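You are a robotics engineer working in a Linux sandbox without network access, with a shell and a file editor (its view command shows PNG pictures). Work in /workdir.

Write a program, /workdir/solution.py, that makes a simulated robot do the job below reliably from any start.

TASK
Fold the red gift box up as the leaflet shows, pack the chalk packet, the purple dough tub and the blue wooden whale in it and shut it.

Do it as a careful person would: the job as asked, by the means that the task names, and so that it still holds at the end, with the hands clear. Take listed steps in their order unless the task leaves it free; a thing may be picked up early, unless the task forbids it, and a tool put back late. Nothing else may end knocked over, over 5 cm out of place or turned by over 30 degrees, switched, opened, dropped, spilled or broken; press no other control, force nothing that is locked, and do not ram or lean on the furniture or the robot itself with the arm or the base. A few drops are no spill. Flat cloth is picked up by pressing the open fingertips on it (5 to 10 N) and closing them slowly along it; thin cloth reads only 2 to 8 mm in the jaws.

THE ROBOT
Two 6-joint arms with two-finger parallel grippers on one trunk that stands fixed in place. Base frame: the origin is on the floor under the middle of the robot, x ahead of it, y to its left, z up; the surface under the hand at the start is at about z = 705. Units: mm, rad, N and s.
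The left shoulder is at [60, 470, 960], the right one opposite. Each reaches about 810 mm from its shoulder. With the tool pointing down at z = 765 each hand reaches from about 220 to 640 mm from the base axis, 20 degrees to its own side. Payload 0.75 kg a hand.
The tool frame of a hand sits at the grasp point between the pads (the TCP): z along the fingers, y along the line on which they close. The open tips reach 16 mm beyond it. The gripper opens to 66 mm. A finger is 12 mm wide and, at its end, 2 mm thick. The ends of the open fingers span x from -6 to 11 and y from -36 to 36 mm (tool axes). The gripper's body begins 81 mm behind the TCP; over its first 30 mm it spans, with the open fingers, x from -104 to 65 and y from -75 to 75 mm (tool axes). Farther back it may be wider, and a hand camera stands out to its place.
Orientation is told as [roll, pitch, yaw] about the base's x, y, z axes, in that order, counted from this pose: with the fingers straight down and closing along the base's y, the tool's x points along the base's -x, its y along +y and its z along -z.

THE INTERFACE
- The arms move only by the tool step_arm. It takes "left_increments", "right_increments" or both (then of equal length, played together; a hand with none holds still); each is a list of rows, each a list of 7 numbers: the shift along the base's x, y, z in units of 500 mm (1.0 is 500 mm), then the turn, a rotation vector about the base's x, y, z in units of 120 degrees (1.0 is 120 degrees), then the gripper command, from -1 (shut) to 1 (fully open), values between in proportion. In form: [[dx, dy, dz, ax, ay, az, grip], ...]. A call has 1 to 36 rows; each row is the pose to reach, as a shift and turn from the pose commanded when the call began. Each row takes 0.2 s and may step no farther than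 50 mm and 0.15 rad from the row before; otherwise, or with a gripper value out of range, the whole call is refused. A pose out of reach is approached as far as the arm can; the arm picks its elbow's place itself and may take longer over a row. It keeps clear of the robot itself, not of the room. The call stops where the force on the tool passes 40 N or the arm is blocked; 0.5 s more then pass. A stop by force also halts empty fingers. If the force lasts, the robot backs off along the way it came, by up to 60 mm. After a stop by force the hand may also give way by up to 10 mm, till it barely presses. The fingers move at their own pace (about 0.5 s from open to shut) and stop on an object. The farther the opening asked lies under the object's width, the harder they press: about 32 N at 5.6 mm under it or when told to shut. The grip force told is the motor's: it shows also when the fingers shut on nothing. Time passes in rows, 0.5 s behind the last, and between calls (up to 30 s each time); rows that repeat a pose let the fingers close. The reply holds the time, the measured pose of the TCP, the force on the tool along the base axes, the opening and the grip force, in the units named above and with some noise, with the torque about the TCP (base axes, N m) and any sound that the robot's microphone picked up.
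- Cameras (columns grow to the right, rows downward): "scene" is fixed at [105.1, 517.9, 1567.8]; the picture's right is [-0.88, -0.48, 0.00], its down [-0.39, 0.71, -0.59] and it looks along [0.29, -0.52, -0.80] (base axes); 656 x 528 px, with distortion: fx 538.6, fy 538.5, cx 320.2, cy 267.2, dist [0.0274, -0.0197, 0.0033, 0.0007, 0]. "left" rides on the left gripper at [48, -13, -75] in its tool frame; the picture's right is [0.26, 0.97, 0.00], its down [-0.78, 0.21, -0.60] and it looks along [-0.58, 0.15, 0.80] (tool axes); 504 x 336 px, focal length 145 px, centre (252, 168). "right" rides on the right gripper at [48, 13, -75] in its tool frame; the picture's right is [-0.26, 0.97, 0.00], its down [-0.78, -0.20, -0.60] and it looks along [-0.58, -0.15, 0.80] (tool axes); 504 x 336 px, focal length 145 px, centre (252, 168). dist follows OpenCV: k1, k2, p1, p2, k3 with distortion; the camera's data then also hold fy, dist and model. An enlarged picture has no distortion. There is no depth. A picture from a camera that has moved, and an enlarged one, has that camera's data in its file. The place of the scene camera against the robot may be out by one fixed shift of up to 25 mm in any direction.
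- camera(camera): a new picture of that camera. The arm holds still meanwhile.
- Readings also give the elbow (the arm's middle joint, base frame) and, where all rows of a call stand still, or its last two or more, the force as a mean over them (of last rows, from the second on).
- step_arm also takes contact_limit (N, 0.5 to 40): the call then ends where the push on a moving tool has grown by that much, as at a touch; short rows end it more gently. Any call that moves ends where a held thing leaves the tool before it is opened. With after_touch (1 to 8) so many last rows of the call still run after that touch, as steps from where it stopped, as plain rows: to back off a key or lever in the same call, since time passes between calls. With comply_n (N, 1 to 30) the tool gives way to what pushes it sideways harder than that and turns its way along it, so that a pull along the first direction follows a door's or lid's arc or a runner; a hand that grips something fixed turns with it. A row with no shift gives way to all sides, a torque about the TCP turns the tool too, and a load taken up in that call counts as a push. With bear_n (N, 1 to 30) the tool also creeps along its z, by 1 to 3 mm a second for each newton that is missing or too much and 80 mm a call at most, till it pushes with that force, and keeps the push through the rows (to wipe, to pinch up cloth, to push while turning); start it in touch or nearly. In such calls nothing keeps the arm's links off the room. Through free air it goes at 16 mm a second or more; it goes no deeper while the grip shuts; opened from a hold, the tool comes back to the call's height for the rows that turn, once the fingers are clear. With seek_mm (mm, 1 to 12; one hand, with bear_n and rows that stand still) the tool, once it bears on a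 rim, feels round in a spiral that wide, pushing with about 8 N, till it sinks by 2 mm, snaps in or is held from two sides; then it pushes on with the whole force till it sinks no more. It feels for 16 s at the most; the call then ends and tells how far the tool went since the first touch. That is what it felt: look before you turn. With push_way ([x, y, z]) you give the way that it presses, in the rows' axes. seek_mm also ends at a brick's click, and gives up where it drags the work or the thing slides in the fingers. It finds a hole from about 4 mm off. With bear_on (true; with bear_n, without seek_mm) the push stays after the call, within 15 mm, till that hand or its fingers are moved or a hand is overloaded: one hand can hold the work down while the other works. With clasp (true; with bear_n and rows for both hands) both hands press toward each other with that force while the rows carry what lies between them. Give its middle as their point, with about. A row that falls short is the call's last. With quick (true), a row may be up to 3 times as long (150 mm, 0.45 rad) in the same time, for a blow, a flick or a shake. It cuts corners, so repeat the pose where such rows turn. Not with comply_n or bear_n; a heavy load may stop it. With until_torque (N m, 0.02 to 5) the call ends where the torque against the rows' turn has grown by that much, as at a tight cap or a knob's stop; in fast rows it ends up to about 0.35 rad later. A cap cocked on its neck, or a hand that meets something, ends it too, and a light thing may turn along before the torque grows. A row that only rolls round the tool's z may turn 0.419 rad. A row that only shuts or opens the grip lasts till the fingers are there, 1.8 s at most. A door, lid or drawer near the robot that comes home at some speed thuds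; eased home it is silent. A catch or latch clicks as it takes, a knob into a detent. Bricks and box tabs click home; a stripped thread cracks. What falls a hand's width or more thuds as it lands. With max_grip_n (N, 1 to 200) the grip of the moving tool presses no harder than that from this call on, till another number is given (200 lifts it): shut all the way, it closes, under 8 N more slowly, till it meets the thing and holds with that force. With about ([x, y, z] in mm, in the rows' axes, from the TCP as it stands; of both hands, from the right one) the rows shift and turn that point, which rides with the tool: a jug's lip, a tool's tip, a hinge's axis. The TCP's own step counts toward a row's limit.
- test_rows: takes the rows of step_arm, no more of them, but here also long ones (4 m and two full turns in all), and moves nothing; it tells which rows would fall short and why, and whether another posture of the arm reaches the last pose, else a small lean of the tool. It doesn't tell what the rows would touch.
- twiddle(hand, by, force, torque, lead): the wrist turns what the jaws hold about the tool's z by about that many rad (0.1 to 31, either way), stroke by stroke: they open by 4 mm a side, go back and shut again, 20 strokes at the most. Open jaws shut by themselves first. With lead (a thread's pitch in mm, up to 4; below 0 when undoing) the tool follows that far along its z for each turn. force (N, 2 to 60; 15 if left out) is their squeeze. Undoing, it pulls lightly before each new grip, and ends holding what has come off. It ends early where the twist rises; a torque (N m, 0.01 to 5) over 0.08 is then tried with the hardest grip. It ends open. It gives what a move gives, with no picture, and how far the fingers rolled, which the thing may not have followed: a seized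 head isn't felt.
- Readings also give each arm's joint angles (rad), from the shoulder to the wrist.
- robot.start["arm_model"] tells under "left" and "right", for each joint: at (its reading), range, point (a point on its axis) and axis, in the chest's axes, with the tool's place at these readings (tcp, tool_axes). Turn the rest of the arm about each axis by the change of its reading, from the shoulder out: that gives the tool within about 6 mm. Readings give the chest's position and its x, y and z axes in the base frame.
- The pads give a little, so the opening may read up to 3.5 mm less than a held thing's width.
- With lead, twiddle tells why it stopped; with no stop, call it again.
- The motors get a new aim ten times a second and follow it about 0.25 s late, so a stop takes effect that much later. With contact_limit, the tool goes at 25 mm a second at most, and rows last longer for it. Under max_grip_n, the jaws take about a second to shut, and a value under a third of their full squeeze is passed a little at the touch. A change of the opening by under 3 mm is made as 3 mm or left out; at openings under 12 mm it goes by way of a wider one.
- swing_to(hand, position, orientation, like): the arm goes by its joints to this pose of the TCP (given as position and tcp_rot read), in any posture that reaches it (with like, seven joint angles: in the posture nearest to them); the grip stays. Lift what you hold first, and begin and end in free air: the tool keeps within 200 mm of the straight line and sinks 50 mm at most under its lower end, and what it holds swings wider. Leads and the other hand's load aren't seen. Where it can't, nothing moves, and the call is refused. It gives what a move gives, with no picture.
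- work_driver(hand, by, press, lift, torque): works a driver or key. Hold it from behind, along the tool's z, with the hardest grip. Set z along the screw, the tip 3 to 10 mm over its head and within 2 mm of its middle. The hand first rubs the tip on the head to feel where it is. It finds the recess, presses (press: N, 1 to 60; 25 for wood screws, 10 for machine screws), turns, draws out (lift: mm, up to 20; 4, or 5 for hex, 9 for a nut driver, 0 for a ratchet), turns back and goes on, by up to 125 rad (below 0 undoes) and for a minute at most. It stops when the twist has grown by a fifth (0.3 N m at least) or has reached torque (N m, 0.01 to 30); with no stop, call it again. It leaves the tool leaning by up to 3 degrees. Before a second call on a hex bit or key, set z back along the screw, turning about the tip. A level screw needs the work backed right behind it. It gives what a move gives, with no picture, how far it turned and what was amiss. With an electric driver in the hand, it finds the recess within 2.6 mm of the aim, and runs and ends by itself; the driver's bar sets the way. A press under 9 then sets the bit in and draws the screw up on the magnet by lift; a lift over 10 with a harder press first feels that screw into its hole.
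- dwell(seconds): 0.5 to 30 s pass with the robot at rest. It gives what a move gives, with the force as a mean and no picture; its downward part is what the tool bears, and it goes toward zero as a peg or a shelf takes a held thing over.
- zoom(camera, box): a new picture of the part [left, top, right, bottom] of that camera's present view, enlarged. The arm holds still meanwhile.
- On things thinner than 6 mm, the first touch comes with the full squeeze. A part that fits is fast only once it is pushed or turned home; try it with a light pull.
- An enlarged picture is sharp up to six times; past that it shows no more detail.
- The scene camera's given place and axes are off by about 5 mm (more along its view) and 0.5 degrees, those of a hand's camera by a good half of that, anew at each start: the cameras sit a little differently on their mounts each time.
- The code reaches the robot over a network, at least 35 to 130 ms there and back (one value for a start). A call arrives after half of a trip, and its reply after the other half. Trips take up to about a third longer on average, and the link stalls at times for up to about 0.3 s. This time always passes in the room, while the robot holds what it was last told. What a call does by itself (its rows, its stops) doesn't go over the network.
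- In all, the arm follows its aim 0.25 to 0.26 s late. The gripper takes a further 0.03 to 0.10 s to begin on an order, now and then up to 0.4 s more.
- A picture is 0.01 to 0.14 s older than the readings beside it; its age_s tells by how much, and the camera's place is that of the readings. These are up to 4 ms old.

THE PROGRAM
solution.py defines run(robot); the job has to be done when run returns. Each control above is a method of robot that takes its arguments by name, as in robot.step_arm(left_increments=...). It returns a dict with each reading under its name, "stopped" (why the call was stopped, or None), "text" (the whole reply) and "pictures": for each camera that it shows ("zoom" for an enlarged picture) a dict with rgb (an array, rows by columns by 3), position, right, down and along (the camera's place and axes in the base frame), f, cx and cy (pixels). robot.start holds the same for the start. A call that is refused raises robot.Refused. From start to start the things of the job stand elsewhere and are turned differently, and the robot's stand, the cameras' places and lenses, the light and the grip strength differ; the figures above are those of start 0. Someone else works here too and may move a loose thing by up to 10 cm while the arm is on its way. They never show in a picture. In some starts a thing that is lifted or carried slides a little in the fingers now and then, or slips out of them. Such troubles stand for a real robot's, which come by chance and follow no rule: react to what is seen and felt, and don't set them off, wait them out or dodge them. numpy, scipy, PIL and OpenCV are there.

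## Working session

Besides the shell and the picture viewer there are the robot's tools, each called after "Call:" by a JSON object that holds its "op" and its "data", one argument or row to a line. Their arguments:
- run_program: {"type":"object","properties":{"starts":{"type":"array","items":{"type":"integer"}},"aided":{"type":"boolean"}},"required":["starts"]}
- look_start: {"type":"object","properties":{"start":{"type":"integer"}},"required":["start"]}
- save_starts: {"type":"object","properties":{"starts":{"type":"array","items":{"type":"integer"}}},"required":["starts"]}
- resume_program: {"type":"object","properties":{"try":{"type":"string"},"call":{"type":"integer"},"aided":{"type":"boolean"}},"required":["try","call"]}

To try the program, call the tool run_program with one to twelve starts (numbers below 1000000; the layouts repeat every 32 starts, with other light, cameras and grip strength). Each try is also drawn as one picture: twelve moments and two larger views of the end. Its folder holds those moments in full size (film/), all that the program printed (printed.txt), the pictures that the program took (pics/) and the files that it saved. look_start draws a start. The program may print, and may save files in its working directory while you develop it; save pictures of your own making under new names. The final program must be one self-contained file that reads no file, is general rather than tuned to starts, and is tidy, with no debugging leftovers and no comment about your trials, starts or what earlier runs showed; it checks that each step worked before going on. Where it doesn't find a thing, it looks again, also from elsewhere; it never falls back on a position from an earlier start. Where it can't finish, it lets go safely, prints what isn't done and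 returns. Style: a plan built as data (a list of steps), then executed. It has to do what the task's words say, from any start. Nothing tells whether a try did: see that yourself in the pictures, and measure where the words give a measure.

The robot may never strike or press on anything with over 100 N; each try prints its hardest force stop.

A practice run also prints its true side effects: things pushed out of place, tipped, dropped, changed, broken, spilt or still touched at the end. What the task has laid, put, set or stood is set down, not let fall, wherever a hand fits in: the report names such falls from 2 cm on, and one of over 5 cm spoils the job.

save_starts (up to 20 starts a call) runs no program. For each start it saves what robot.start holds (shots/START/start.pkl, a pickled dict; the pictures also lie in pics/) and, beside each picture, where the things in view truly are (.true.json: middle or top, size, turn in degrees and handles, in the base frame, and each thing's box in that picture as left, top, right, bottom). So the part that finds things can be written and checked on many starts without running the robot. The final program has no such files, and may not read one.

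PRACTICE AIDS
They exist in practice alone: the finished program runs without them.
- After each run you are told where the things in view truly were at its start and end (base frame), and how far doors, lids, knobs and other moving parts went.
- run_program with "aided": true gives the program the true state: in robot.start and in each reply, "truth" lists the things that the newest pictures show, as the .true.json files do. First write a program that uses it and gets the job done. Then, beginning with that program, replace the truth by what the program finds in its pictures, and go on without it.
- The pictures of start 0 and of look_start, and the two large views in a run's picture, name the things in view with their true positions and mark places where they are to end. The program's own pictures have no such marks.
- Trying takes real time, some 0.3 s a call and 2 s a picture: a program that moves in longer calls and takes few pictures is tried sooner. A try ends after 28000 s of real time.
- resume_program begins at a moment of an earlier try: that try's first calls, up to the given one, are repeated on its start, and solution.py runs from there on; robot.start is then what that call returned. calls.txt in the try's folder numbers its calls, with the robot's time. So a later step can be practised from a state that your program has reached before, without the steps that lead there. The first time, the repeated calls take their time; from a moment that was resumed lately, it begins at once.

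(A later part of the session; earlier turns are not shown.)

```bash
cd /workdir && wc -l src/*.py dev.py && cat src/a_base.py src/b_arm.py src/c_box.py
```

```text
   112 src/a_base.py
   315 src/b_arm.py
   135 src/c_box.py
   246 src/d_see.py
   104 src/e_room.py
    81 src/f_fold.py
    63 src/g_eyes.py
   124 src/h_place.py
   339 src/i_skills.py
   147 src/j_pack.py
    76 src/k_shut.py
   300 src/l_job.py
    25 src/m_plan.py
    16 src/y_run.py
   117 dev.py
  2200 total
import math
import re
from functools import partial
from itertools import product, takewhile

import numpy as np
import cv2
from scipy.ndimage import binary_opening, distance_transform_edt, grey_erosion, map_coordinates, maximum_filter1d
from scipy.optimize import least_squares
from scipy.spatial.transform import Rotation

X, Y, Z = np.eye(3)
DOWN = np.diag([-1.0, 1.0, -1.0])   # tool axes with the fingers straight down
TIP = 16.0                          # fingertips beyond the TCP
OPEN = 66.0                         # widest jaw
TABLE = 705.0                       # height of the table top


class Failed(Exception):
    """A step could not be done."""


# ---------------------------------------------------------------- geometry

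def unit(v):
    v = np.asarray(v, float)
    return v / np.linalg.norm(v)


def rot(axis, angle):
    x, y, z = axis
    k = np.array([[0, -z, y], [z, 0, -x], [-y, x, 0]])
    return np.eye(3) + math.sin(angle) * k + (1 - math.cos(angle)) * k @ k


def turn(axis, degrees):
    return rot(axis, math.radians(degrees))


def exp_rot(v):
    angle = np.linalg.norm(v)
    return np.eye(3) if angle < 1e-12 else rot(np.asarray(v) / angle, angle)


def log_rot(r):
    return Rotation.from_matrix(r).as_rotvec()


def sind(a):
    return np.sin(np.radians(a))


def cosd(a):
    return np.cos(np.radians(a))


def heading(v):
    return math.degrees(math.atan2(v[1], v[0]))


def toward(degrees):
    return np.array([cosd(degrees), sind(degrees), 0.0])


def wrap(degrees):
    return (degrees + 180) % 360 - 180


def tool(yaw, lean_to=0.0, lean=0.0):
    """Tool axes: turned by yaw, with the wrist leaning toward the heading lean_to."""
    return turn((-sind(lean_to), cosd(lean_to), 0), lean) @ turn(Z, yaw) @ DOWN


def leaned(pose, pivot, change):
    """The pose turned about a point."""
    return (pivot + change @ (pose[0] - pivot), change @ pose[1], *pose[2:])


def shifted(pose, by):
    return (pose[0] + by, *pose[1:])


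def raised(pose, by):
    return shifted(pose, by * Z)


def jaws(pose, gap):
    return (*pose[:2], gap)


def fingertips(pose):
    return pose[0] + TIP * pose[1][:, 2]


def between_rows(rows, count):
    """The rows with evenly spaced ones between them."""
    return np.vstack([np.linspace(a, b, count, endpoint=False) for a, b in zip(rows, rows[1:])] + [rows[-1:]])


def project(cam, points):
    d = np.asarray(points, float) - cam['position']
    depth = np.maximum(d @ cam['along'], 1.0)
    x, y = d @ cam['right'] / depth, d @ cam['down'] / depth
    if 'dist' in cam:
        k1, k2, p1, p2, k3 = cam['dist']
        r2 = np.minimum(x * x + y * y, 2)
        g = 1 + k1 * r2 + k2 * r2 ** 2 + k3 * r2 ** 3
        x, y = (x * g + 2 * p1 * x * y + p2 * (r2 + 2 * x * x),
                y * g + p1 * (r2 + 2 * y * y) + 2 * p2 * x * y)
    return np.stack([cam['cx'] + cam['f'] * x, cam['cy'] + cam.get('fy', cam['f']) * y], -1)


# ---------------------------------------------------------------- the arms

class Arm:
    """Kinematics and friction of one arm. Its angles are: swivel, shoulder, elbow, roll, pitch, roll."""

    # Lag of each joint behind its aim (rad): constant, per load, per side, per side and load.
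    FRICTION = np.array([[0, 0, 4, 0], [0, 0, 8, 5], [0, 0, 6, 5], [0, 0, 3, 0], [0, 0, 4, 0], [0, 0, 5, 0]]) / 1000
    FRICTION_SPREAD = np.array([2, 12, 3, 4]) / 1000
    STIFFNESS = np.array([350, 350, 400, 140, 140, 100])     # N m per rad

    def __init__(self, start, name):
        model = start['arm_model'][name]
        shoulder, elbow, wrist = (np.array(model['point'][j]) for j in (1, 3, 5))
        self.shoulder = shoulder + np.round(start['chest position'], -1)
        self.upper, self.fore = np.linalg.norm(elbow - shoulder), np.linalg.norm(wrist - elbow)
        self.hand = np.linalg.norm(model['tcp'] - wrist)
        self.crank = model['at'][3] - math.acos(unit(elbow - shoulder) @ unit(wrist - elbow))
        self.sense = np.sign(model['axis'][0][2])
        self.limits = np.delete(model['range'], 2, 0) + np.array([0, 1, -1, 0, 0, 0])[:, None] * self.crank
        self.offsets = np.zeros(6)      # true joint angles less the read ones
        self.mount = np.zeros(6)        # shift and turn of the hand camera on its mount
        self.side = np.zeros(6)         # the way each joint last slid, -1 to 1
        self.friction = self.FRICTION.copy()
        self.lags = []

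    def chain(self, q):
        """TCP, tool axes, and a point and the axis of every joint."""
        r, p, points, axes = np.eye(3), self.shoulder, [], []
        for axis, angle, length in zip((Z, Y, Y, Z, Y, Z), q, (0, self.upper, self.fore, 0, self.hand, 0)):
            points.append(p)
            axes.append(r @ axis)
            r = r @ rot(axis, angle)
            p = p + length * r[:, 2]
        return p, r, np.array(points), np.array(axes)

    def forward(self, q):
        return self.chain(q)[:2]

    def inverse(self, p, r, near=None):
        d = p - self.hand * r[:, 2] - self.shoulder
        bend = math.acos(np.clip((d @ d - self.upper ** 2 - self.fore ** 2) / (2 * self.upper * self.fore), -1, 1))
        tilt = math.atan2(math.hypot(d[0], d[1]), d[2]) - math.atan2(self.fore * math.sin(bend),
                                                                     self.upper + self.fore * math.cos(bend))
        swivel = math.atan2(d[1], d[0])
        m = (rot(Z, swivel) @ rot(Y, tilt + bend)).T @ r
        q = np.array([swivel, tilt, bend, math.atan2(m[1, 2], m[0, 2]), math.acos(np.clip(m[2, 2], -1, 1)),
                      math.atan2(m[2, 1], -m[2, 0])])
        if near is not None:
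            q += 2 * np.pi * np.round((near - q) / (2 * np.pi))
        return q

    def margins(self, p, r):
        """How far (rad) paths, which run along the last axis, keep from the joint limits and from singular postures."""
        d = p - self.hand * r[..., 2] - self.shoulder
        out = np.hypot(d[..., 0], d[..., 1])
        stretch = (np.sum(d * d, -1) - self.upper ** 2 - self.fore ** 2) / (2 * self.upper * self.fore)
        bend = np.arccos(np.clip(stretch, -1, 1))
        tilt = np.arctan2(out, d[..., 2]) - np.arctan2(self.fore * np.sin(bend), self.upper + self.fore * np.cos(bend))
        swivel = np.arctan2(d[..., 1], d[..., 0])
        angles = np.stack([swivel, tilt + bend], -1)
        m = Rotation.from_euler('ZY', angles.reshape(-1, 2)).inv().as_matrix().reshape(r.shape) @ r
        q = np.stack([swivel, tilt, bend, np.unwrap(np.arctan2(m[..., 1, 2], m[..., 0, 2])),
                      np.arccos(np.clip(m[..., 2, 2], -1, 1)), np.unwrap(np.arctan2(m[..., 2, 1], -m[..., 2, 0]))], -1)
        q -= self.offsets
        return np.min([(q - self.limits[:, 0]).min(-1), (self.limits[:, 1] - q).min(-1), 2 * (q[..., 4] - 0.1),
                       q[..., 2] - 0.2 - np.maximum(stretch - 1, 0), (out - 130) / 300], 0).min(-1)

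    def margin(self, poses):
        return float(self.margins(np.array([pose[0] for pose in poses]), np.array([pose[1] for pose in poses])))

    def pulled_in(self, pose):
        """The pose, moved level toward the shoulder if the arm would have to stretch for it."""
        d = pose[0] - self.hand * pose[1][:, 2] - self.shoulder
        excess = math.hypot(d[0], d[1]) - math.sqrt(max(0, (self.upper + self.fore - 12) ** 2 - d[2] ** 2))
        return shifted(pose, -max(0, excess) * toward(heading(d)))

    def robot_angles(self, q):
        s = self.sense
        return [float(v) for v in (s * q[0], q[1] - self.crank, 0, q[2] + self.crank, s * q[3], q[4], s * q[5])]

    def friction_terms(self, q, side):
        p, r, points, axes = self.chain(q)
        masses = [((points[1] + points[2]) / 2, 1), ((points[2] + points[4]) / 2, 3),
                  (p - 120 * r[:, 2] - 10 * r[:, 0], 5)]
        load = 0.0012 * sum(np.sum(axes * np.cross(c - points, -Z), 1) * (np.arange(6) <= last) for c, last in masses)
        return np.stack([np.ones(6), load, side, side * np.abs(load)], 1)

    def lag(self, q, side):
        return np.sum(self.friction_terms(q, side) * self.friction, 1)

    def give(self, q, force):
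        """How far the joints give when the fingertips exert this force."""
        p, r, points, axes = self.chain(q)
        return np.cross(axes, p + TIP * r[:, 2] - points) @ force / 1000 / self.STIFFNESS

    def learn(self, q, side, lag, slid):
        """Refit the friction to the lags seen after free moves, the latest counting most."""
        self.lags = self.lags[-59:] + [(self.friction_terms(q, side), lag, slid)]
        terms, lags, used = (np.array(v) for v in zip(*self.lags))
        weights = used * 0.93 ** np.arange(len(lags))[::-1, None] / 0.0015 ** 2
        for j in range(6):
            f, w = terms[:, j], weights[:, j]
            self.friction[j] = self.FRICTION[j] + np.linalg.solve(
                f.T @ (f * w[:, None]) + np.diag(self.FRICTION_SPREAD ** -2),
                f.T @ (w * (lags[:, j] - f @ self.FRICTION[j])))

    def camera(self, picture, offsets=None, mount=None, angles=None):
        """The picture with its camera where it truly was, or where it is at other joint angles."""
        offsets = self.offsets if offsets is None else offsets
        mount = self.mount if mount is None else mount
        p, r = self.forward(picture['angles'])
        true_p, true_r = self.forward((picture['angles'] if angles is None else angles) + offsets)
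        m = true_r @ exp_rot(mount[3:]) @ r.T
        return dict(picture, position=true_p + true_r @ (r.T @ (picture['position'] - p) + mount[:3]),
                    **{k: m @ picture[k] for k in ('right', 'down', 'along')})


class Hand:
    """Moves one hand through poses (TCP, tool axes, jaw gap) given as they truly are."""

    def __init__(self, session, name):
        self.session, self.name = session, name
        self.arm = Arm(session.last, name)
        self.aim = self.read()          # the pose that the robot has been told
        self.exact = False              # whether that is known rather than reckoned
        self.most_push = 27.0           # the hardest that it is asked to press (N)
        self.goal = (*self.read(), self.gap)
        self.lens = dict(session.last['pictures'][name], angles=self.angles())

    def reading(self, key):
        return self.session.last[f'{self.name}_{key}']

    @property
    def gap(self):
        return self.reading('finger_gap')

    @property
    def squeeze(self):
        return self.reading('gripper_force')

    def read(self):
        return np.array(self.reading('position')), Rotation.from_euler('xyz', self.reading('tcp_rot')).as_matrix() @ DOWN

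    def angles(self):
        near = np.delete(self.reading('joint angles'), 2) * [self.arm.sense, 1, 1, self.arm.sense, 1, self.arm.sense]
        return self.arm.inverse(*self.read(), near)

    def pose(self):
        return self.arm.forward(self.angles() + self.arm.offsets)

    def picture(self, of=None):
        """A picture from this hand, enlarged round some points if they are given."""
        self.session.call('dwell', seconds=0.5)
        if of is None:
            shot = self.session.call('camera', camera=self.name)['pictures'][self.name]
        else:
            size = np.array(self.lens['rgb'].shape[1::-1])
            pixels = np.clip(project(self.arm.camera(self.lens, angles=self.angles()), of), 0, size)
            half = size * np.clip((np.ptp(pixels, axis=0) / size).max(), 1 / 6, 0.98) / 2
            middle = np.clip((pixels.min(0) + pixels.max(0)) / 2, half, size - half)
            frame = np.r_[middle - half, middle + half].round().astype(int).tolist()
            shot = self.session.call('zoom', camera=self.name, box=frame)['pictures']['zoom']
        return dict(shot, angles=self.angles(), gap=self.gap, red=redness(shot['rgb']),
                    hidden=behind_fingers(shot, self.read(), self.gap))

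    def view(self, of=None):
        return self.arm.camera(self.picture(of))

    def swing(self, pose):
        """Go by the joints through free air. This also makes the aim known exactly."""
        q = self.arm.inverse(*pose[:2]) - self.arm.offsets
        before = self.angles()
        self.aim, self.exact = self.arm.forward(q), True
        stopped = self.session.call('swing_to', hand=self.name, position=self.aim[0].tolist(), like=self.arm.robot_angles(q),
                                    orientation=Rotation.from_matrix(self.aim[1] @ DOWN).as_euler('xyz').tolist())['stopped']
        if stopped:
            self.halt(before, self.goal[2], stopped)
            raise Failed('the arm met something on its way')
        self.arm.side = np.clip(self.arm.side + (self.angles() - before) / 0.001, -1, 1)
        self.goal = (*self.pose(), self.goal[2])

    def path(self, waypoints, step=30.0, swivel=0.09):
        """Poses along straight lines through the waypoints; None keeps that part of the pose."""
        (p, r, g), poses = self.goal, []
        for waypoint in waypoints:
            p2, r2, g2 = (old if new is None else new for old, new in zip((p, r, g), (*waypoint, None, None)))
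            v = log_rot(r2 @ r.T)
            n = max(1, math.ceil(np.linalg.norm(p2 - p) / step), math.ceil(np.linalg.norm(v) / swivel))
            poses += [(p + (p2 - p) * t, exp_rot(v * t) @ r, g + (g2 - g) * t) for t in np.arange(1, n + 1) / n]
            p, r, g = np.asarray(p2, float), r2, g2
        return poses

    def rows(self, poses, pushes):
        """For each pose, joint aims that lead it by the joints' lag and give, in steps that the robot takes."""
        arm, rows = self.arm, []
        q, side, told = self.angles() + arm.offsets, arm.side, arm.inverse(*self.aim, self.angles())
        for index, (pose, push) in enumerate(zip(poses, pushes)):
            new = arm.inverse(*pose[:2], q)
            side = np.clip(side + (new - q) / 0.001, -1, 1)
            aim = new - arm.offsets + arm.lag(new, side) + arm.give(new, -push * Z)
            (p, r), (p2, r2) = arm.forward(told), arm.forward(aim)
            n = math.ceil(max(1, np.linalg.norm(p2 - p) / 45, np.linalg.norm(log_rot(r2 @ r.T)) / 0.135,
                              np.abs(aim - told).max() / 0.2))
            rows += [dict(index=index, goal=pose, angles=told + (aim - told) * k / n, side=side,
                          slid=np.abs(new - q) > 0.004) for k in range(1, n + 1)]
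            q, told = new, aim
        return rows

    def increment(self, row):
        (p0, r0), (p, r) = self.aim, self.arm.forward(row['angles'])
        return [*((p - p0) / 500).tolist(), *(log_rot(r @ r0.T) / math.radians(120)).tolist(),
                float(np.clip(2 * row['goal'][2] / OPEN - 1, -1, 1))]

    def arrive(self, row):
        self.aim, self.goal, self.arm.side = self.arm.forward(row['angles']), row['goal'], row['side']

    def halt(self, before, gap, why):
        """Take note of where a stop has left the hand."""
        self.arm.side = np.clip(self.arm.side + (self.angles() - before) / 0.001, -1, 1)
        self.goal, self.exact = (*self.pose(), gap), False
        self.aim = self.arm.forward(self.angles() + self.arm.lag(self.angles(), self.arm.side) * ('measured one' not in why))

    def reckon(self, push=0.0):
        """Reckon the aim afresh from where the hand rests, pressing down with push (N)."""
        q, arm = self.angles(), self.arm
        self.goal, self.exact = (*self.pose(), self.goal[2]), False
        self.aim = arm.forward(q + arm.lag(q, arm.side) + arm.give(q, -push * Z))

    def play(self, poses, push=0.0, free=False, carrying=False, **options):
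        """Run through the poses, pressing down with push (N). Returns why the robot stopped early, or None."""
        pushes = np.broadcast_to(push, len(poses))
        rows = self.rows(poses, pushes)
        while rows:
            increments = list(takewhile(lambda v: np.linalg.norm(v[3:6]) < 1, map(self.increment, rows[:36])))
            last, before = rows[len(increments) - 1], self.angles()
            stopped = self.session.call('step_arm', **{f'{self.name}_increments': increments}, **options)['stopped']
            if stopped:
                at = re.search(r'row (\d+)', stopped)
                last = rows[min(int(at[1]), len(increments)) - 1] if at else last
                self.halt(before, last['goal'][2], stopped)
                if carrying or 'left the tool' not in stopped:
                    return stopped
                rest = last['index'] + 1        # card that slides out of the jaws is no reason to stop
                return self.play(poses[rest:], pushes[rest:], **options)
            self.arrive(last)
            rows = rows[len(increments):]
            self.exact &= 'bear_n' not in options
            if free and self.exact:
                self.arm.learn(self.angles(), last['side'], last['angles'] - self.angles(), last['slid'])
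        return None

    def move(self, *waypoints, step=30.0, swivel=0.09, **options):
        return self.play(self.path(waypoints, step, swivel), **options)

    def fly(self, *waypoints, within=None):
        """Move through free air, easing in; with a tolerance, trim what error is left."""
        poses = [self.goal] + self.path(waypoints)
        (p, r, _), (p2, r2, g) = poses[-2:]
        v = log_rot(r2 @ r.T)
        stopped = self.play(poses[1:-1] + [(p + (p2 - p) * t, exp_rot(v * t) @ r, g) for t in (0.6, 0.85, 1)], free=True)
        for _ in range(4):
            if stopped or within is None or np.linalg.norm(self.pose()[0] - p2) < within:
                break
            stopped = self.trim()
        return stopped

    def trim(self):
        """Shift the aim by what the hand has missed its goal by."""
        arm = self.arm
        wanted = arm.inverse(*self.goal[:2], self.angles()) - arm.offsets
        row = dict(goal=self.goal, angles=wanted + arm.lag(wanted, arm.side), side=arm.side)
        self.reckon()
        stopped = self.session.call('step_arm', **{f'{self.name}_increments': [self.increment(row)] * 2})['stopped']
        self.arrive(row)
        return stopped

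    def touch(self, depth, force=5):
        """Sink slowly by up to depth. True if the hand met something."""
        return self.move((self.goal[0] - depth * Z,), step=0.7, contact_limit=force) is not None


def play_together(tracks, **options):
    """Run both hands through their poses, which lie close together, in step. Returns why they stopped early, or None."""
    session = next(iter(tracks)).session
    rows = {hand: hand.rows(poses, np.zeros(len(poses))) for hand, poses in tracks.items()}
    count = max(map(len, rows.values()))
    for first in range(0, count, 36):
        part = {hand: (own + own[-1:] * count)[first:min(count, first + 36)] for hand, own in rows.items()}
        before = {hand: hand.angles() for hand in tracks}
        stopped = session.call('step_arm', **{f'{hand.name}_increments': [hand.increment(row) for row in own]
                                              for hand, own in part.items()}, **options)['stopped']
        for hand, own in part.items():
            hand.halt(before[hand], own[-1]['goal'][2], stopped) if stopped else hand.arrive(own[-1])
        if stopped:
            return stopped
    return None


class Session:
    """The robot with its latest readings."""

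    def __init__(self, robot):
        self.robot, self.last, self.clicks = robot, robot.start, 0

    def call(self, name, **arguments):
        try:
            reply = getattr(self.robot, name)(**arguments)
        except self.robot.Refused as why:
            raise Failed(f'the robot refused a move ({why})') from why
        if 'left_position' in reply:
            self.last = reply
        self.clicks += sum(line.count('click') for line in reply['text'].splitlines() if line.startswith('heard'))
        return reply


# ---------------------------------------------------------------- the box

CARD = 3.0      # thickness


def box_panels():
    """name: (parent, a point of its crease, direction away from the crease, outline), on the flat blank.

    The origin is the middle of the floor and y points toward the lid."""
    def both(half):
        return half + [(-x, y) for x, y in half[::-1]]

    panels = {
        'floor': (None, (0, 0), (1, 0), both([(91.5, -76.6), (91.5, 76.6)])),
        'front wall': ('floor', (0, -76.6), (0, -1), both([(93.5, -127.7), (93.5, -76.6)])),
        'wall top': ('front wall', (0, -127.7), (0, -1), both([(89, -134.5), (89, -127.7)])),
        'inner wall': ('wall top', (0, -134.5), (0, -1),
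                       both([(33, -185), (35, -188), (65, -188), (67, -185), (86, -185), (89, -134.5)])),
        'back wall': ('floor', (0, 76.6), (0, 1), both([(93.5, 76.6), (93.5, 127.6)])),
        'lid': ('back wall', (0, 127.6), (0, 1), both([(87.2, 127.6), (87.2, 270.7)])),
        'lid flap': ('lid', (0, 270.7), (0, 1), both([(82, 270.7), (70.5, 314)])),
    }
    for side, s in (('right', 1), ('left', -1)):
        def placed(outline, t=1):
            return [(s * x, t * y) for x, y in outline][::s * t]

        panels[f'{side} side'] = ('floor', (91.5 * s, 0), (s, 0),
                                  placed([(91.5, -73.2), (143, -73.2), (143, 73.2), (91.5, 73.2)]))
        for end, t in (('front', -1), ('back', 1)):
            panels[f'{side} {end} ear'] = (f'{side} side', (118 * s, 73.2 * t), (0, t),
                                           placed([(95, 73.2), (141, 73.2), (141, 113.5), (131, 133), (95, 133)], t))
        panels[f'{side} lid wing'] = ('lid', (87.2 * s, 212), (s, 0),
                                      placed([(87.2, 135), (100, 142), (112, 153), (130, 182), (130, 248), (87.2, 264)]))
    return {name: (parent, np.array([*at, CARD / 2]), np.array([*out, 0.0]), np.array(outline, float))
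            for name, (parent, at, out, outline) in panels.items()}


PANELS = box_panels()
HULLS = {name: cv2.convexHull(panel[3].astype('f4'))[:, 0].astype(float) for name, panel in PANELS.items()}


def offspring(name):
    """A panel and all that hang on it."""
    return [name] + [n for child, panel in PANELS.items() if panel[0] == name for n in offspring(child)]


class Box:
    """Where the box stands and how far each crease is bent (degrees)."""

    def __init__(self, origin, axes, bends=None):
        self.origin, self.axes = np.array(origin, float), axes
        self.bends = dict.fromkeys(PANELS, 0.0) | (bends or {})

    def frames(self):
        """For each panel, the turn and shift that take it from the flat blank to the room."""
        frames = {None: (self.axes, self.origin)}
        for name, (parent, at, out, _) in PANELS.items():
            r, t = frames[parent]
            bend = turn((out[1], -out[0], 0), self.bends[name])
            frames[name] = (r @ bend, t + r @ (at - bend @ at))
        return frames

    @property
    def yaw(self):
        return heading(self.axes[:, 0])

    def placed(self, x, y, yaw):
        return Box((x, y, TABLE), turn(Z, yaw), self.bends)

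    def bent(self, bends):
        return Box(self.origin, self.axes, self.bends | bends)

    def corners(self, names=PANELS):
        """The corners of each of these panels."""
        frames = self.frames()
        return [np.c_[HULLS[name], np.full(len(HULLS[name]), CARD / 2)] @ frames[name][0].T + frames[name][1]
                for name in names]

    @property
    def top(self):
        return np.vstack(self.corners())[:, 2].max()

    def distance(self, points, but=()):
        """How far the points are from the nearest card, but for some panels."""
        nearest, frames = np.inf, self.frames()
        for name in PANELS.keys() - but:
            (r, t), hull = frames[name], HULLS[name]
            flat = (points - t) @ r
            beside = np.linalg.norm(flat[..., :2] - np.clip(flat[..., :2], hull.min(0), hull.max(0)), axis=-1)
            nearest = np.minimum(nearest, np.hypot(beside, flat[..., 2] - CARD / 2))
        return nearest

    def at(self, x, y, z=0.0):
        return self.origin + self.axes @ (x, y, z)

    def local(self, points):
        return (points - self.origin) @ self.axes

    def holds(self, point):
        return (np.abs(self.local(point)[:2]) < (90, 75)).all()

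    def section(self, name, flip=1, along=0.0):
        """The plane across a crease whose parent panel lies flat."""
        _, at, out, _ = PANELS[name]
        return Section(self.at(*at[:2]) + along * self.axes @ np.cross(Z, out), self.axes @ out, self.axes[:, 2], flip)


class Section:
    """A plane across a crease: e points outward from the crease, h up from the table.

    The jaws close in this plane; roll lifts the outer finger above the inner one."""

    def __init__(self, origin, out, up, flip):
        self.origin, self.out, self.up, self.flip = origin, out, up, flip

    def point(self, e, h):
        return self.origin + e * self.out + h * self.up

    def pose(self, e, h, roll, gap, finger=-1):
        """The pose with the tip of the inner finger (-1), the outer one (1) or their middle (0) at (e, h)."""
        across = self.out * cosd(roll) + self.up * sind(roll)
        z = self.out * sind(roll) - self.up * cosd(roll)
        y = across * self.flip
        return self.point(e, h) - finger * across * gap / 2 - TIP * z, np.stack([np.cross(y, z), y, z], 1), gap

    def local(self, p):
        return np.array([(p - self.origin) @ self.out, (p - self.origin) @ self.up])

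    def inner_tip(self, hand):
        """Where the inner finger of a hand has got to: e, h and the roll."""
        p, r = hand.pose()
        across = self.flip * r[:, 1]
        return *self.local(fingertips((p, r)) - across * hand.gap / 2), math.degrees(math.asin(across @ self.up))
```

```bash
cd /workdir && cat src/f_fold.py src/i_skills.py
```

```text
# ---------------------------------------------------------------- folding

TAPER = 0.093       # the pads lean apart behind their tips by this much per mm
SQUARE = -1.5       # roll at which one tip is on the card and the other just over the table
FLUSH = -2.4        # roll at which both touch
FULL_ROLL = 47.0
SLIDES = 42.0       # a flap bent this much more than the roll slides up the pad
PIN = 21.0          # force that pins the card (N)


def set_after(peak):
    """The bend that a crease keeps once it has been bent this far."""
    return max(0.0, 0.6 * (peak - 17))


class Flap:
    """A panel seen along its crease. A narrow strip between two creases may come before it and takes half the bend."""

    def __init__(self, length, strip=0.0):
        self.length, self.strip = length, strip

    def point(self, bend, share=1.0):
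        """The point of its outer face at this share of its length."""
        along, normal = np.array([cosd(bend), sind(bend)]), np.array([sind(bend), -cosd(bend)])
        root = self.strip * np.array([cosd(bend / 2), sind(bend / 2)]) + (0, CARD / 2)
        return root + share * self.length * along + CARD / 2 * normal

    def jaw_gap(self, bend, roll, anchor):
        """The gap at which the outer finger meets it while the inner one stands at anchor."""
        across, up = np.array([cosd(roll), sind(roll)]), np.array([-sind(roll), cosd(roll)])
        edge, normal = self.point(bend) - (anchor, CARD), np.array([sind(bend), -cosd(bend)])
        return edge @ (across - TAPER * up) if bend < roll + 85 else (edge @ normal) / (across @ normal)

    def course(self, bend, most, inmost):
        """Where the inner finger stands, and the (bend, roll) by which the outer one lifts it as far as it can.

        A low flap's edge sticks on the pad and rises with the roll; a steep one slides and can be shut in the jaws."""
        e, h = self.point(bend)
        anchor = max(inmost, e - TAPER * h - OPEN + 4)
        roll = FLUSH if bend < 6 else SQUARE
        held_at, course = (self.point(bend) - (anchor, CARD)) @ (-sind(roll), cosd(roll)), [(bend, roll)]
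        while bend - roll < SLIDES and roll < FULL_ROLL and bend < most:
            bend += 3
            edge = self.point(bend) - (anchor, CARD)
            roll = min(FULL_ROLL, heading(edge) - math.degrees(math.asin(held_at / np.linalg.norm(edge))))
            course.append((bend, roll))
        while bend - roll >= SLIDES and bend < most:
            bend = min(most, bend + 5)
            roll = min(roll + 3.5, FULL_ROLL, heading(self.point(bend, 0.75) - (anchor, CARD)))
            course.append((bend, roll))
        return anchor, course


def ear_poses(box, name, flip, most=140):
    """One finger stands inside the corner, where it backs the side, and the other sweeps the ear round against it."""
    side, _, out, _ = PANELS[name]
    inward, ahead = -box.axes @ PANELS[side][2], box.axes @ out
    anchor = np.array([17.0, -30.0])
    foot = box.at(PANELS[side][1][0], PANELS[name][1][1], CARD) + anchor[0] * inward + anchor[1] * ahead
    overhang = 50 * cosd(box.bends[side]) - 30 * sind(min(0, box.bends[name]))
    swings = np.arange(25, 70)
    clear = anchor[0] - (OPEN + 4) * sind(swings) + 19 * cosd(swings) < -overhang - 8
    first = swings[np.argmax(clear)] if clear.any() else swings[-1]
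    tips = [anchor + OPEN * np.array([-sind(first), cosd(first)])]
    for bend in np.linspace(0, most, 15):
        radius = 28 + 4 * bend / 140
        tips.append(radius * np.array([sind(bend), cosd(bend)]) + CARD / 2 * np.array([-cosd(bend), sind(bend)]))
    return [Section(foot, unit(u * inward + v * ahead), box.axes[:, 2], flip).pose(0, 0, 3.5, min(OPEN, math.hypot(u, v)))
            for u, v in tips - anchor]


def tuck_poses(box, name, flip, most=121):
    """One finger stands on the back wall, and the other draws the ear in toward it."""
    side, _, out, _ = PANELS[name]
    inward, ahead = -box.axes @ PANELS[side][2], box.axes @ out
    anchor = np.array([72.0, 25.0])
    foot = box.at(PANELS[side][1][0], PANELS[name][1][1], CARD) + anchor[0] * inward + anchor[1] * ahead
    tips = [40 * np.array([sind(bend), cosd(bend)]) for bend in np.linspace(22, most, 14)]
    return [Section(foot, unit(u * inward + v * ahead), box.axes[:, 2], flip).pose(0, 0, 5, math.hypot(u, v))
            for u, v in tips - anchor]

# ---------------------------------------------------------------- the steps of folding

class Step:
    """A step of the plan. It has several variants; for each, tracks gives the poses of the hands that it needs."""

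    variants, tries, moving = (1, -1), 4, ()

    def tracks(self, job, variant):
        return {job.left: self.poses(job.box, variant)}

    def eases(self, job, places, which):
        """How easy each variant would be with the box at these places."""
        return np.array([places.ease(self.tracks(job, variant), which, self.moving) for variant in self.variants])

    def will_do(self, job):
        """Whether the work can go on although the last try has not quite got there."""
        return False


class Bend(Step):
    """A step that is done once a panel is seen to stay at its goal."""

    def __init__(self, panel, goal, slack=10):
        self.panel, self.goal, self.slack = panel, goal, slack
        self.name = f'fold the {panel}'

    def bend(self, box):
        return box.bends[self.panel]

    def done(self, job):
        return self.bend(job.box) >= self.goal

    def will_do(self, job):
        return self.bend(job.box) >= self.goal - self.slack


def plant(hand, pose, grip, aside=np.zeros(3)):
    """Set the fingertips down on the card."""
    if hand.fly(raised(shifted(pose, aside), 68), raised(pose, 8), within=1.2):
        raise Failed('the hand met something on its way down')
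    hand.play([raised(pose, h) for h in (5, 3, 1.5, 0.5, 0, 0, 0, 0)], [0, 0, 0, 0, 0, 5, 11, 14], max_grip_n=grip)


def bear(hand, poses, force, **options):
    """Run through the poses while pressing the card to the table."""
    force = min(force, hand.most_push)
    stopped = hand.play(poses, force - 3, bear_n=force, push_way=[0, 0, -1], **options)
    if stopped and force > PIN:
        hand.most_push = force - 2      # with this arm's friction, so hard a push trips the force stop
    return stopped


def let_spring_back(hand, section):
    """Ease the jaws open round a flap and lift them off it."""
    e, h, roll = section.inner_tip(hand)
    gaps = np.linspace(hand.gap, OPEN, 2 + int((OPEN - hand.gap) / 9))
    rolls = np.linspace(roll, max(roll - 15, 15), len(gaps))
    hand.play([jaws(section.pose(e, h + 3, *at), told) for *at, told in
               zip([roll, roll, *rolls, rolls[-1]], [gaps[0], gaps[0], *gaps, OPEN], [hand.goal[2]] * 3 + [*gaps])])
    hand.move(raised(hand.goal, 65))


class Crease(Bend):
    """One finger pins the card beside a crease while the other lifts the flap, a little farther with each stroke."""

    tries = 9

    def __init__(self, panel, goal, flap, most, inmost, slack=10, hold=30):
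        super().__init__(panel, goal, slack)
        self.flap, self.most, self.inmost, self.hold = flap, most, inmost, hold

    def course(self, box):
        return self.flap.course(max(0.0, self.bend(box)) + (self.panel == 'front wall'), self.most, self.inmost)

    def poses(self, box, flip):
        section, (anchor, course) = box.section(self.panel, flip), self.course(box)
        gap = self.flap.jaw_gap(*course[0], anchor)
        closing = np.linspace(OPEN, gap, 3 + int(max(0, OPEN - gap) / 8))
        poses = [jaws(section.pose(anchor, CARD, SQUARE, max(gap, told)), told) for told in closing]
        for bend, roll in course[:1] * 2 + course + course[-1:] * 2:
            gap = max(CARD, self.flap.jaw_gap(bend, roll, anchor))
            poses.append(jaws(section.pose(anchor, CARD, roll, gap), max(0, gap - 8)))
        return poses

    def tracks(self, job, flip):
        """The coming stroke, and the last one."""
        return {job.left: self.poses(job.box, flip)[::4] + self.poses(job.box.bent({self.panel: self.goal - 15}), flip)[-1:]}

    def lift_by_edge(self, hand, section, anchor, course):
        """A low flap hangs on the pad by friction alone. A light grip spares the pinning finger; the arm's pull adds to it."""
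        rolls, gaps = [roll for _, roll in course], [self.flap.jaw_gap(*at, anchor) for at in course]
        pose = section.pose(anchor, CARD, rolls[0], OPEN)
        plant(hand, pose, 6.5, 14 * section.out)
        bear(hand, [pose] * 3, PIN)
        e, _, roll = section.inner_tip(hand)
        trim = rolls[0] - roll
        closing = np.arange(OPEN, gaps[0] - 11, -3.3)
        bear(hand, [jaws(section.pose(anchor, CARD, rolls[0] + trim, max(gaps[0] + anchor - e, told)), told)
                    for told in (OPEN, *closing, closing[-1])], PIN)
        if hand.squeeze > 2:
            rows = [(2.5, rolls[0], gaps[0]), (5, rolls[0], gaps[0]), *zip(np.linspace(6, 10, len(course)), rolls, gaps)]
            bear(hand, [jaws(section.pose(anchor - pull, CARD, roll, gap), gap - 10)
                        for pull, roll, gap in np.add(rows + rows[-1:], (0, trim, hand.gap - gaps[0]))], PIN)

    def perform(self, job, flip):
        hand = job.left
        job.look_before(hand, self.poses(job.box, flip)[0])
        section, (anchor, course) = job.box.section(self.panel, flip), self.course(job.box)
        first, peak = course[0][0], course[-1][0]
        if peak - course[-1][1] < SLIDES and first < 30:
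            self.lift_by_edge(hand, section, anchor, course)
        else:
            poses, grip = self.poses(job.box, flip), 11 if peak > 120 else 8
            plant(hand, poses[0], grip, 14 * section.out)
            bear(hand, poses, 1.9 * grip)
        if peak >= self.most:
            job.session.call('dwell', seconds=self.hold)
        let_spring_back(hand, section)
        job.expect({self.panel: max(first, set_after(peak))}, 15)
        job.expect({ear: job.box.bends[ear] for ear in offspring(self.panel)[1:] if 'ear' in ear}, 8)
        if self.panel == 'front wall':
            job.lock({'wall top': 45, 'inner wall': 37})    # from above, three bends in a row can't be told apart


class RaiseTop(Bend):
    """The outer finger slides under the inner wall, pinches the narrow wall top by its far crease, and rolls it up."""

    tries, STRIP, ANCHOR, LOW = 6, Flap(7.5), -11, -6

    def __init__(self, panel, goal):
        super().__init__(panel, goal)
        self.strokes = 0

    def done(self, job):
        """One stroke may bend the inner wall instead, which looks the same."""
        return self.strokes >= 2 and super().done(job)

    def poses(self, box, flip):
        section = box.section('wall top', flip)
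        under = zip([SQUARE, SQUARE, 0, 4, 8, 10, 10, 8, 5, 2, -2, self.LOW], [OPEN, OPEN, *np.linspace(62, 24, 10)])
        return [section.pose(self.ANCHOR, CARD, *at) for at in (*under, (self.LOW, 20), (40, 14))]

    def roll_up(self, section, gap, bend):
        """The way on from a pinch with this gap, such that the strip's edge stays on the pad."""
        anchor = self.STRIP.point(bend)[0] - gap
        held_at = (self.STRIP.point(bend) - (anchor, CARD)) @ (-sind(self.LOW), cosd(self.LOW))
        for edge in [self.STRIP.point(at) - (anchor, CARD) for at in (bend, bend, *np.linspace(bend, 100, 16), 100, 100)]:
            gap = math.sqrt(max(25, edge @ edge - held_at ** 2))
            roll = min(FULL_ROLL, heading(edge) - heading((gap, held_at)))
            yield jaws(section.pose(self.ANCHOR - 4, CARD, roll, gap), max(0, gap - 7))

    def perform(self, job, flip):
        hand = job.left
        job.look_before(hand, self.poses(job.box, flip)[0])
        section, (*under, pinch, _) = job.box.section('wall top', flip), self.poses(job.box, flip)
        plant(hand, under[0], 8, 18 * section.out)
        if not bear(hand, under + [jaws(pinch, told) for told in (20, 16, 12, 9, 9, 9)], PIN) and hand.squeeze > 2:
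            poses = list(self.roll_up(section, hand.gap, np.clip(self.bend(job.box), 10, 40)))
            self.strokes += not bear(hand, poses, 26, max_grip_n=20)
        let_spring_back(hand, section)
        job.expect({'wall top': 48}, 15)
        job.lock({'inner wall': job.box.bends['inner wall']})


class SweepEar(Bend):
    """Turn an ear inward, round a finger that stands in the corner."""

    grip, push, hold, back_to, rest = 8, 14, 0.5, 7, 72

    def poses(self, box, flip):
        return ear_poses(box, self.panel, flip)

    def stroke(self, hand, poses):
        return hand.path([poses[0], poses[0], *poses, (None, None, poses[-1][2] - 4), (None,)], swivel=0.08)

    def perform(self, job, flip):
        hand, side = job.left, PANELS[self.panel][0]
        job.look_before(hand, self.poses(job.box, flip)[0])
        poses = self.poses(job.box, flip)
        plant(hand, poses[0], self.grip)
        bear(hand, self.stroke(hand, poses), self.push)
        job.session.call('dwell', seconds=self.hold)
        off = hand.pose()[0] - poses[-1][0] + 4 * Z
        hand.move((poses[-1][0] + off,), (None,), *[shifted(pose, off) for pose in poses[:self.back_to - 1:-1]], swivel=0.12)
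        hand.move(raised(hand.goal, 70))
        job.expect({self.panel: self.rest}, 20)
        job.expect({side: job.box.bends[side]}, 7)


class TuckEar(SweepEar):
    """Draw a back ear on past square, so that the back wall will rise behind it."""

    grip, push, hold, back_to, rest = 30, 16, 30, 2, 92

    def poses(self, box, flip):
        return tuck_poses(box, self.panel, flip)

    def stroke(self, hand, poses):
        return poses[:1] * 2 + poses + poses[-1:] * 2


def front_bends(wall, top, inner, rest):
    """The bends of the front wall and the two panels on it, and of the sides and ears that it takes in."""
    return ({name: rest for name in PANELS if name.endswith(('side', 'front ear'))}
            | {'front wall': wall, 'wall top': top, 'inner wall': inner})


def inner_wall_point(wall, over, far):
    """(e, h) from the front crease of a point on the outside of the inner wall, which is bent over against the front wall."""
    return (np.array([0, CARD / 2]) + 51 * toward(wall)[:2] + 7 * toward(wall + min(85, 0.62 * over))[:2]
            + far * toward(wall + over)[:2] + CARD / 2 * toward(wall + over - 90)[:2])


class RollIn(Step):
    """Lever the front wall up over the ears by its inner wall, fold that down, and draw its two tabs into the floor."""

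    name, tries = 'roll the front wall over the ears and click it home', 5
    # The front wall's bend, and how far the inner wall is bent over.
    LEVER = [(70, 106), (83, 108)]
    # How far the inner wall is bent over, how far along it the inner finger bears, and the roll.
    FOLD = [(104, 36, -14), (115, 37, -6), (130, 39, 5), (143, 42, 10), (153, 44, 8)]
    # The inner fingertip's height and the gap. The finger rises, which helps the tabs over the floor.
    SQUEEZE = [(16, 22), (19, 16), (22, 12), (24, 12)]
    STATES = [front_bends(*bends) for bends in ((89.5, 82, 98, 89.5), (86, 80, 62, 89), (55, 52, 68, 83), (51, 48, 42, 82))]

    def __init__(self):
        self.doubled = False

    def lever(self, box, flip):
        """The way onto the inner wall, which presses it on the ears; or round it, if it is down already."""
        section, wall = box.section('front wall', flip), box.bends['front wall']
        if wall > 75:
            return [section.pose(-50, h, 0, OPEN) for h in (85, 70, 45, 20)]
        over = min(box.bends['wall top'] + box.bends['inner wall'], 150 - wall)
        bends = [(wall, at) for at in np.linspace(over - 22, 160 - wall, 6)] + self.LEVER
        return [section.pose(*inner_wall_point(*at, 36), -12, OPEN) for at in bends]

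    def fold(self, section):
        """The way on from there, with the outer finger behind the front wall."""
        tips = [(*inner_wall_point(90, over, far), roll) for over, far, roll in self.FOLD]
        return [section.pose(e, h, roll, -e / cosd(roll)) for e, h, roll in tips]

    def poses(self, box, flip):
        return self.lever(box, flip) + self.fold(box.section('front wall', flip))

    def done(self, job):
        return job.session.clicks >= 2

    def will_do(self, job):
        return self.doubled and job.box.bends['front wall'] > 82

    def draw_home(self, hand, section, grip):
        """Squeeze the two walls together, then slide down them with a lighter grip."""
        for h, gap in self.SQUEEZE:
            hand.move(jaws(section.pose(2 - gap, h, 8, gap), max(0, gap - 12)), (None,), step=2, max_grip_n=200)
        hand.move(jaws(section.pose(-8.5, 24, 0, 10), 0), (None,), step=2, swivel=0.05)
        hand.move(jaws(section.pose(-8.5, 24, -4, 10), 0), (None,), (None,), max_grip_n=grip)
        bear(hand, [hand.goal] * 12, 27)
        hand.reckon(27)
        self.doubled = hand.gap < 10.5

    def perform(self, job, flip):
        hand, sprung = job.left, job.box.bends['front wall'] <= 75
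        job.look_before(hand, job.box.section('front wall', flip).pose(-30, 20, 0, OPEN))
        section, lever = job.box.section('front wall', flip), self.lever(job.box, flip)
        fold = self.fold(section)
        hand.fly(raised(lever[0], 25), lever[0], within=1.5)
        hand.move(*lever[1:6], step=3, max_grip_n=30)
        if sprung:
            job.session.clicks = 0
            bear(hand, hand.path([*lever[6:], (None,)], step=2), 6)
            hand.reckon(3)
        fold = [pose for pose in fold[:-1] if pose[0][2] < hand.pose()[0][2] + 2] + fold[-1:]
        blocked = hand.move(*fold, step=2, swivel=0.05, contact_limit=20)
        for grip in (14, 18, 16):
            if not blocked and not self.done(job):
                hand.move(fold[-1], step=4)
                self.draw_home(hand, section, grip)
        hand.move(jaws(raised(hand.goal, 3), OPEN), (None,), (None,), (None,), max_grip_n=200)
        hand.move(raised(hand.goal, 80), step=10)
        if self.done(job):
            job.lock(self.STATES[0])
        else:
            job.tell_apart(job.overview(60, np.array([0, 180]), 400), self.STATES, 7)
            job.lock({'inner wall': job.box.bends['inner wall']})


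def lid_point(wall, lid, far):
    """(e, h) from the back crease of a point on the outside of the lid, this far from its own crease."""
    return (np.array([0, CARD / 2]) + 51 * toward(wall)[:2] + far * toward(wall + lid)[:2]
            + CARD / 2 * toward(wall + lid - 90)[:2])


class RaiseLid(Bend):
    """One hand tips the box by its front wall, so that the other can get under the lid and stand it up."""

    variants = [(holder, flip, lean, slide) for holder, leans, slides in (('left', (0,), (0, 60, 120)), ('right', (-35, 0, 35), (0,)))
                for flip in (1, -1) for lean in leans for slide in slides]
    # The box's tilt, the share of its slide toward the lifting hand, and that hand's e and h.
    COURSE = np.array([(20, 0, 215, 68), (20, 0, 160, 68), (8, 0, 158, 70), (-4, 0, *lid_point(23, 12, 118)),
                       (-6, 0.15, *lid_point(35, 19, 118)), (-6, 0.45, *lid_point(50, 28, 118)),
                       (-6, 0.75, *lid_point(63, 37, 118)), (-6, 1, *lid_point(76, 45, 118))])

    def hold(self, box, variant, tilt, share):
        _, flip, lean, slide = variant
        front = box.section('front wall', flip)
        pose = leaned(front.pose(-3.4, 14, 0, 0, 0), front.point(-3.4, 14), turn(front.out, lean))
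        return shifted(leaned(pose, front.point(1.5, 0), turn(box.axes[:, 0], tilt)), -front.out * share * slide)

    def tracks(self, job, variant):
        holder, lifter = (job.left, job.right)[::1 if variant[0] == 'left' else -1]
        back = job.box.section('back wall')
        axes = tool(heading(back.out) + 180, heading(back.out), 62)
        rows = between_rows(self.COURSE, 6)
        return {holder: [self.hold(job.box, variant, 0, 0)] + [self.hold(job.box, variant, *row[:2]) for row in rows],
                lifter: [(back.point(e + share * variant[3], h) - TIP * axes[:, 2], axes, 40)
                         for _, share, e, h in [(0, 0, 228, 68), *rows]]}

    def perform(self, job, variant):
        holder, lifter = self.tracks(job, variant)
        job.park(lifter)
        job.look_before(holder, self.hold(job.box, variant, 0, 0))
        holding, lifting = self.tracks(job, variant).values()
        job.take_wall(holder, holding[0], 25)
        back = job.box.axes[:, 1]
        job.approach(lifter, raised(shifted(lifting[0], 10 * back), 50))
        lifter.fly(lifting[0], within=3)
        holder.play([self.hold(job.box, variant, tilt, 0) for tilt in (*np.linspace(0, 20, 8), 20)])
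        if not play_together({holder: holding[1:] + holding[-1:], lifter: lifting[1:] + lifting[-1:]}):
            job.session.call('dwell', seconds=30)
            lifter.play(lifting[:18:-2])
        lifter.move(shifted(lifter.goal, 80 * back))
        holder.move(self.hold(job.box, variant, 0, 1))
        job.leave_wall(holder)
        job.box = job.box.placed(*job.box.at(0, variant[3])[:2], job.box.yaw)
        job.expect({'back wall': 45}, 15)
        job.expect({'lid': 13}, 5)
        job.park(job.right)
```

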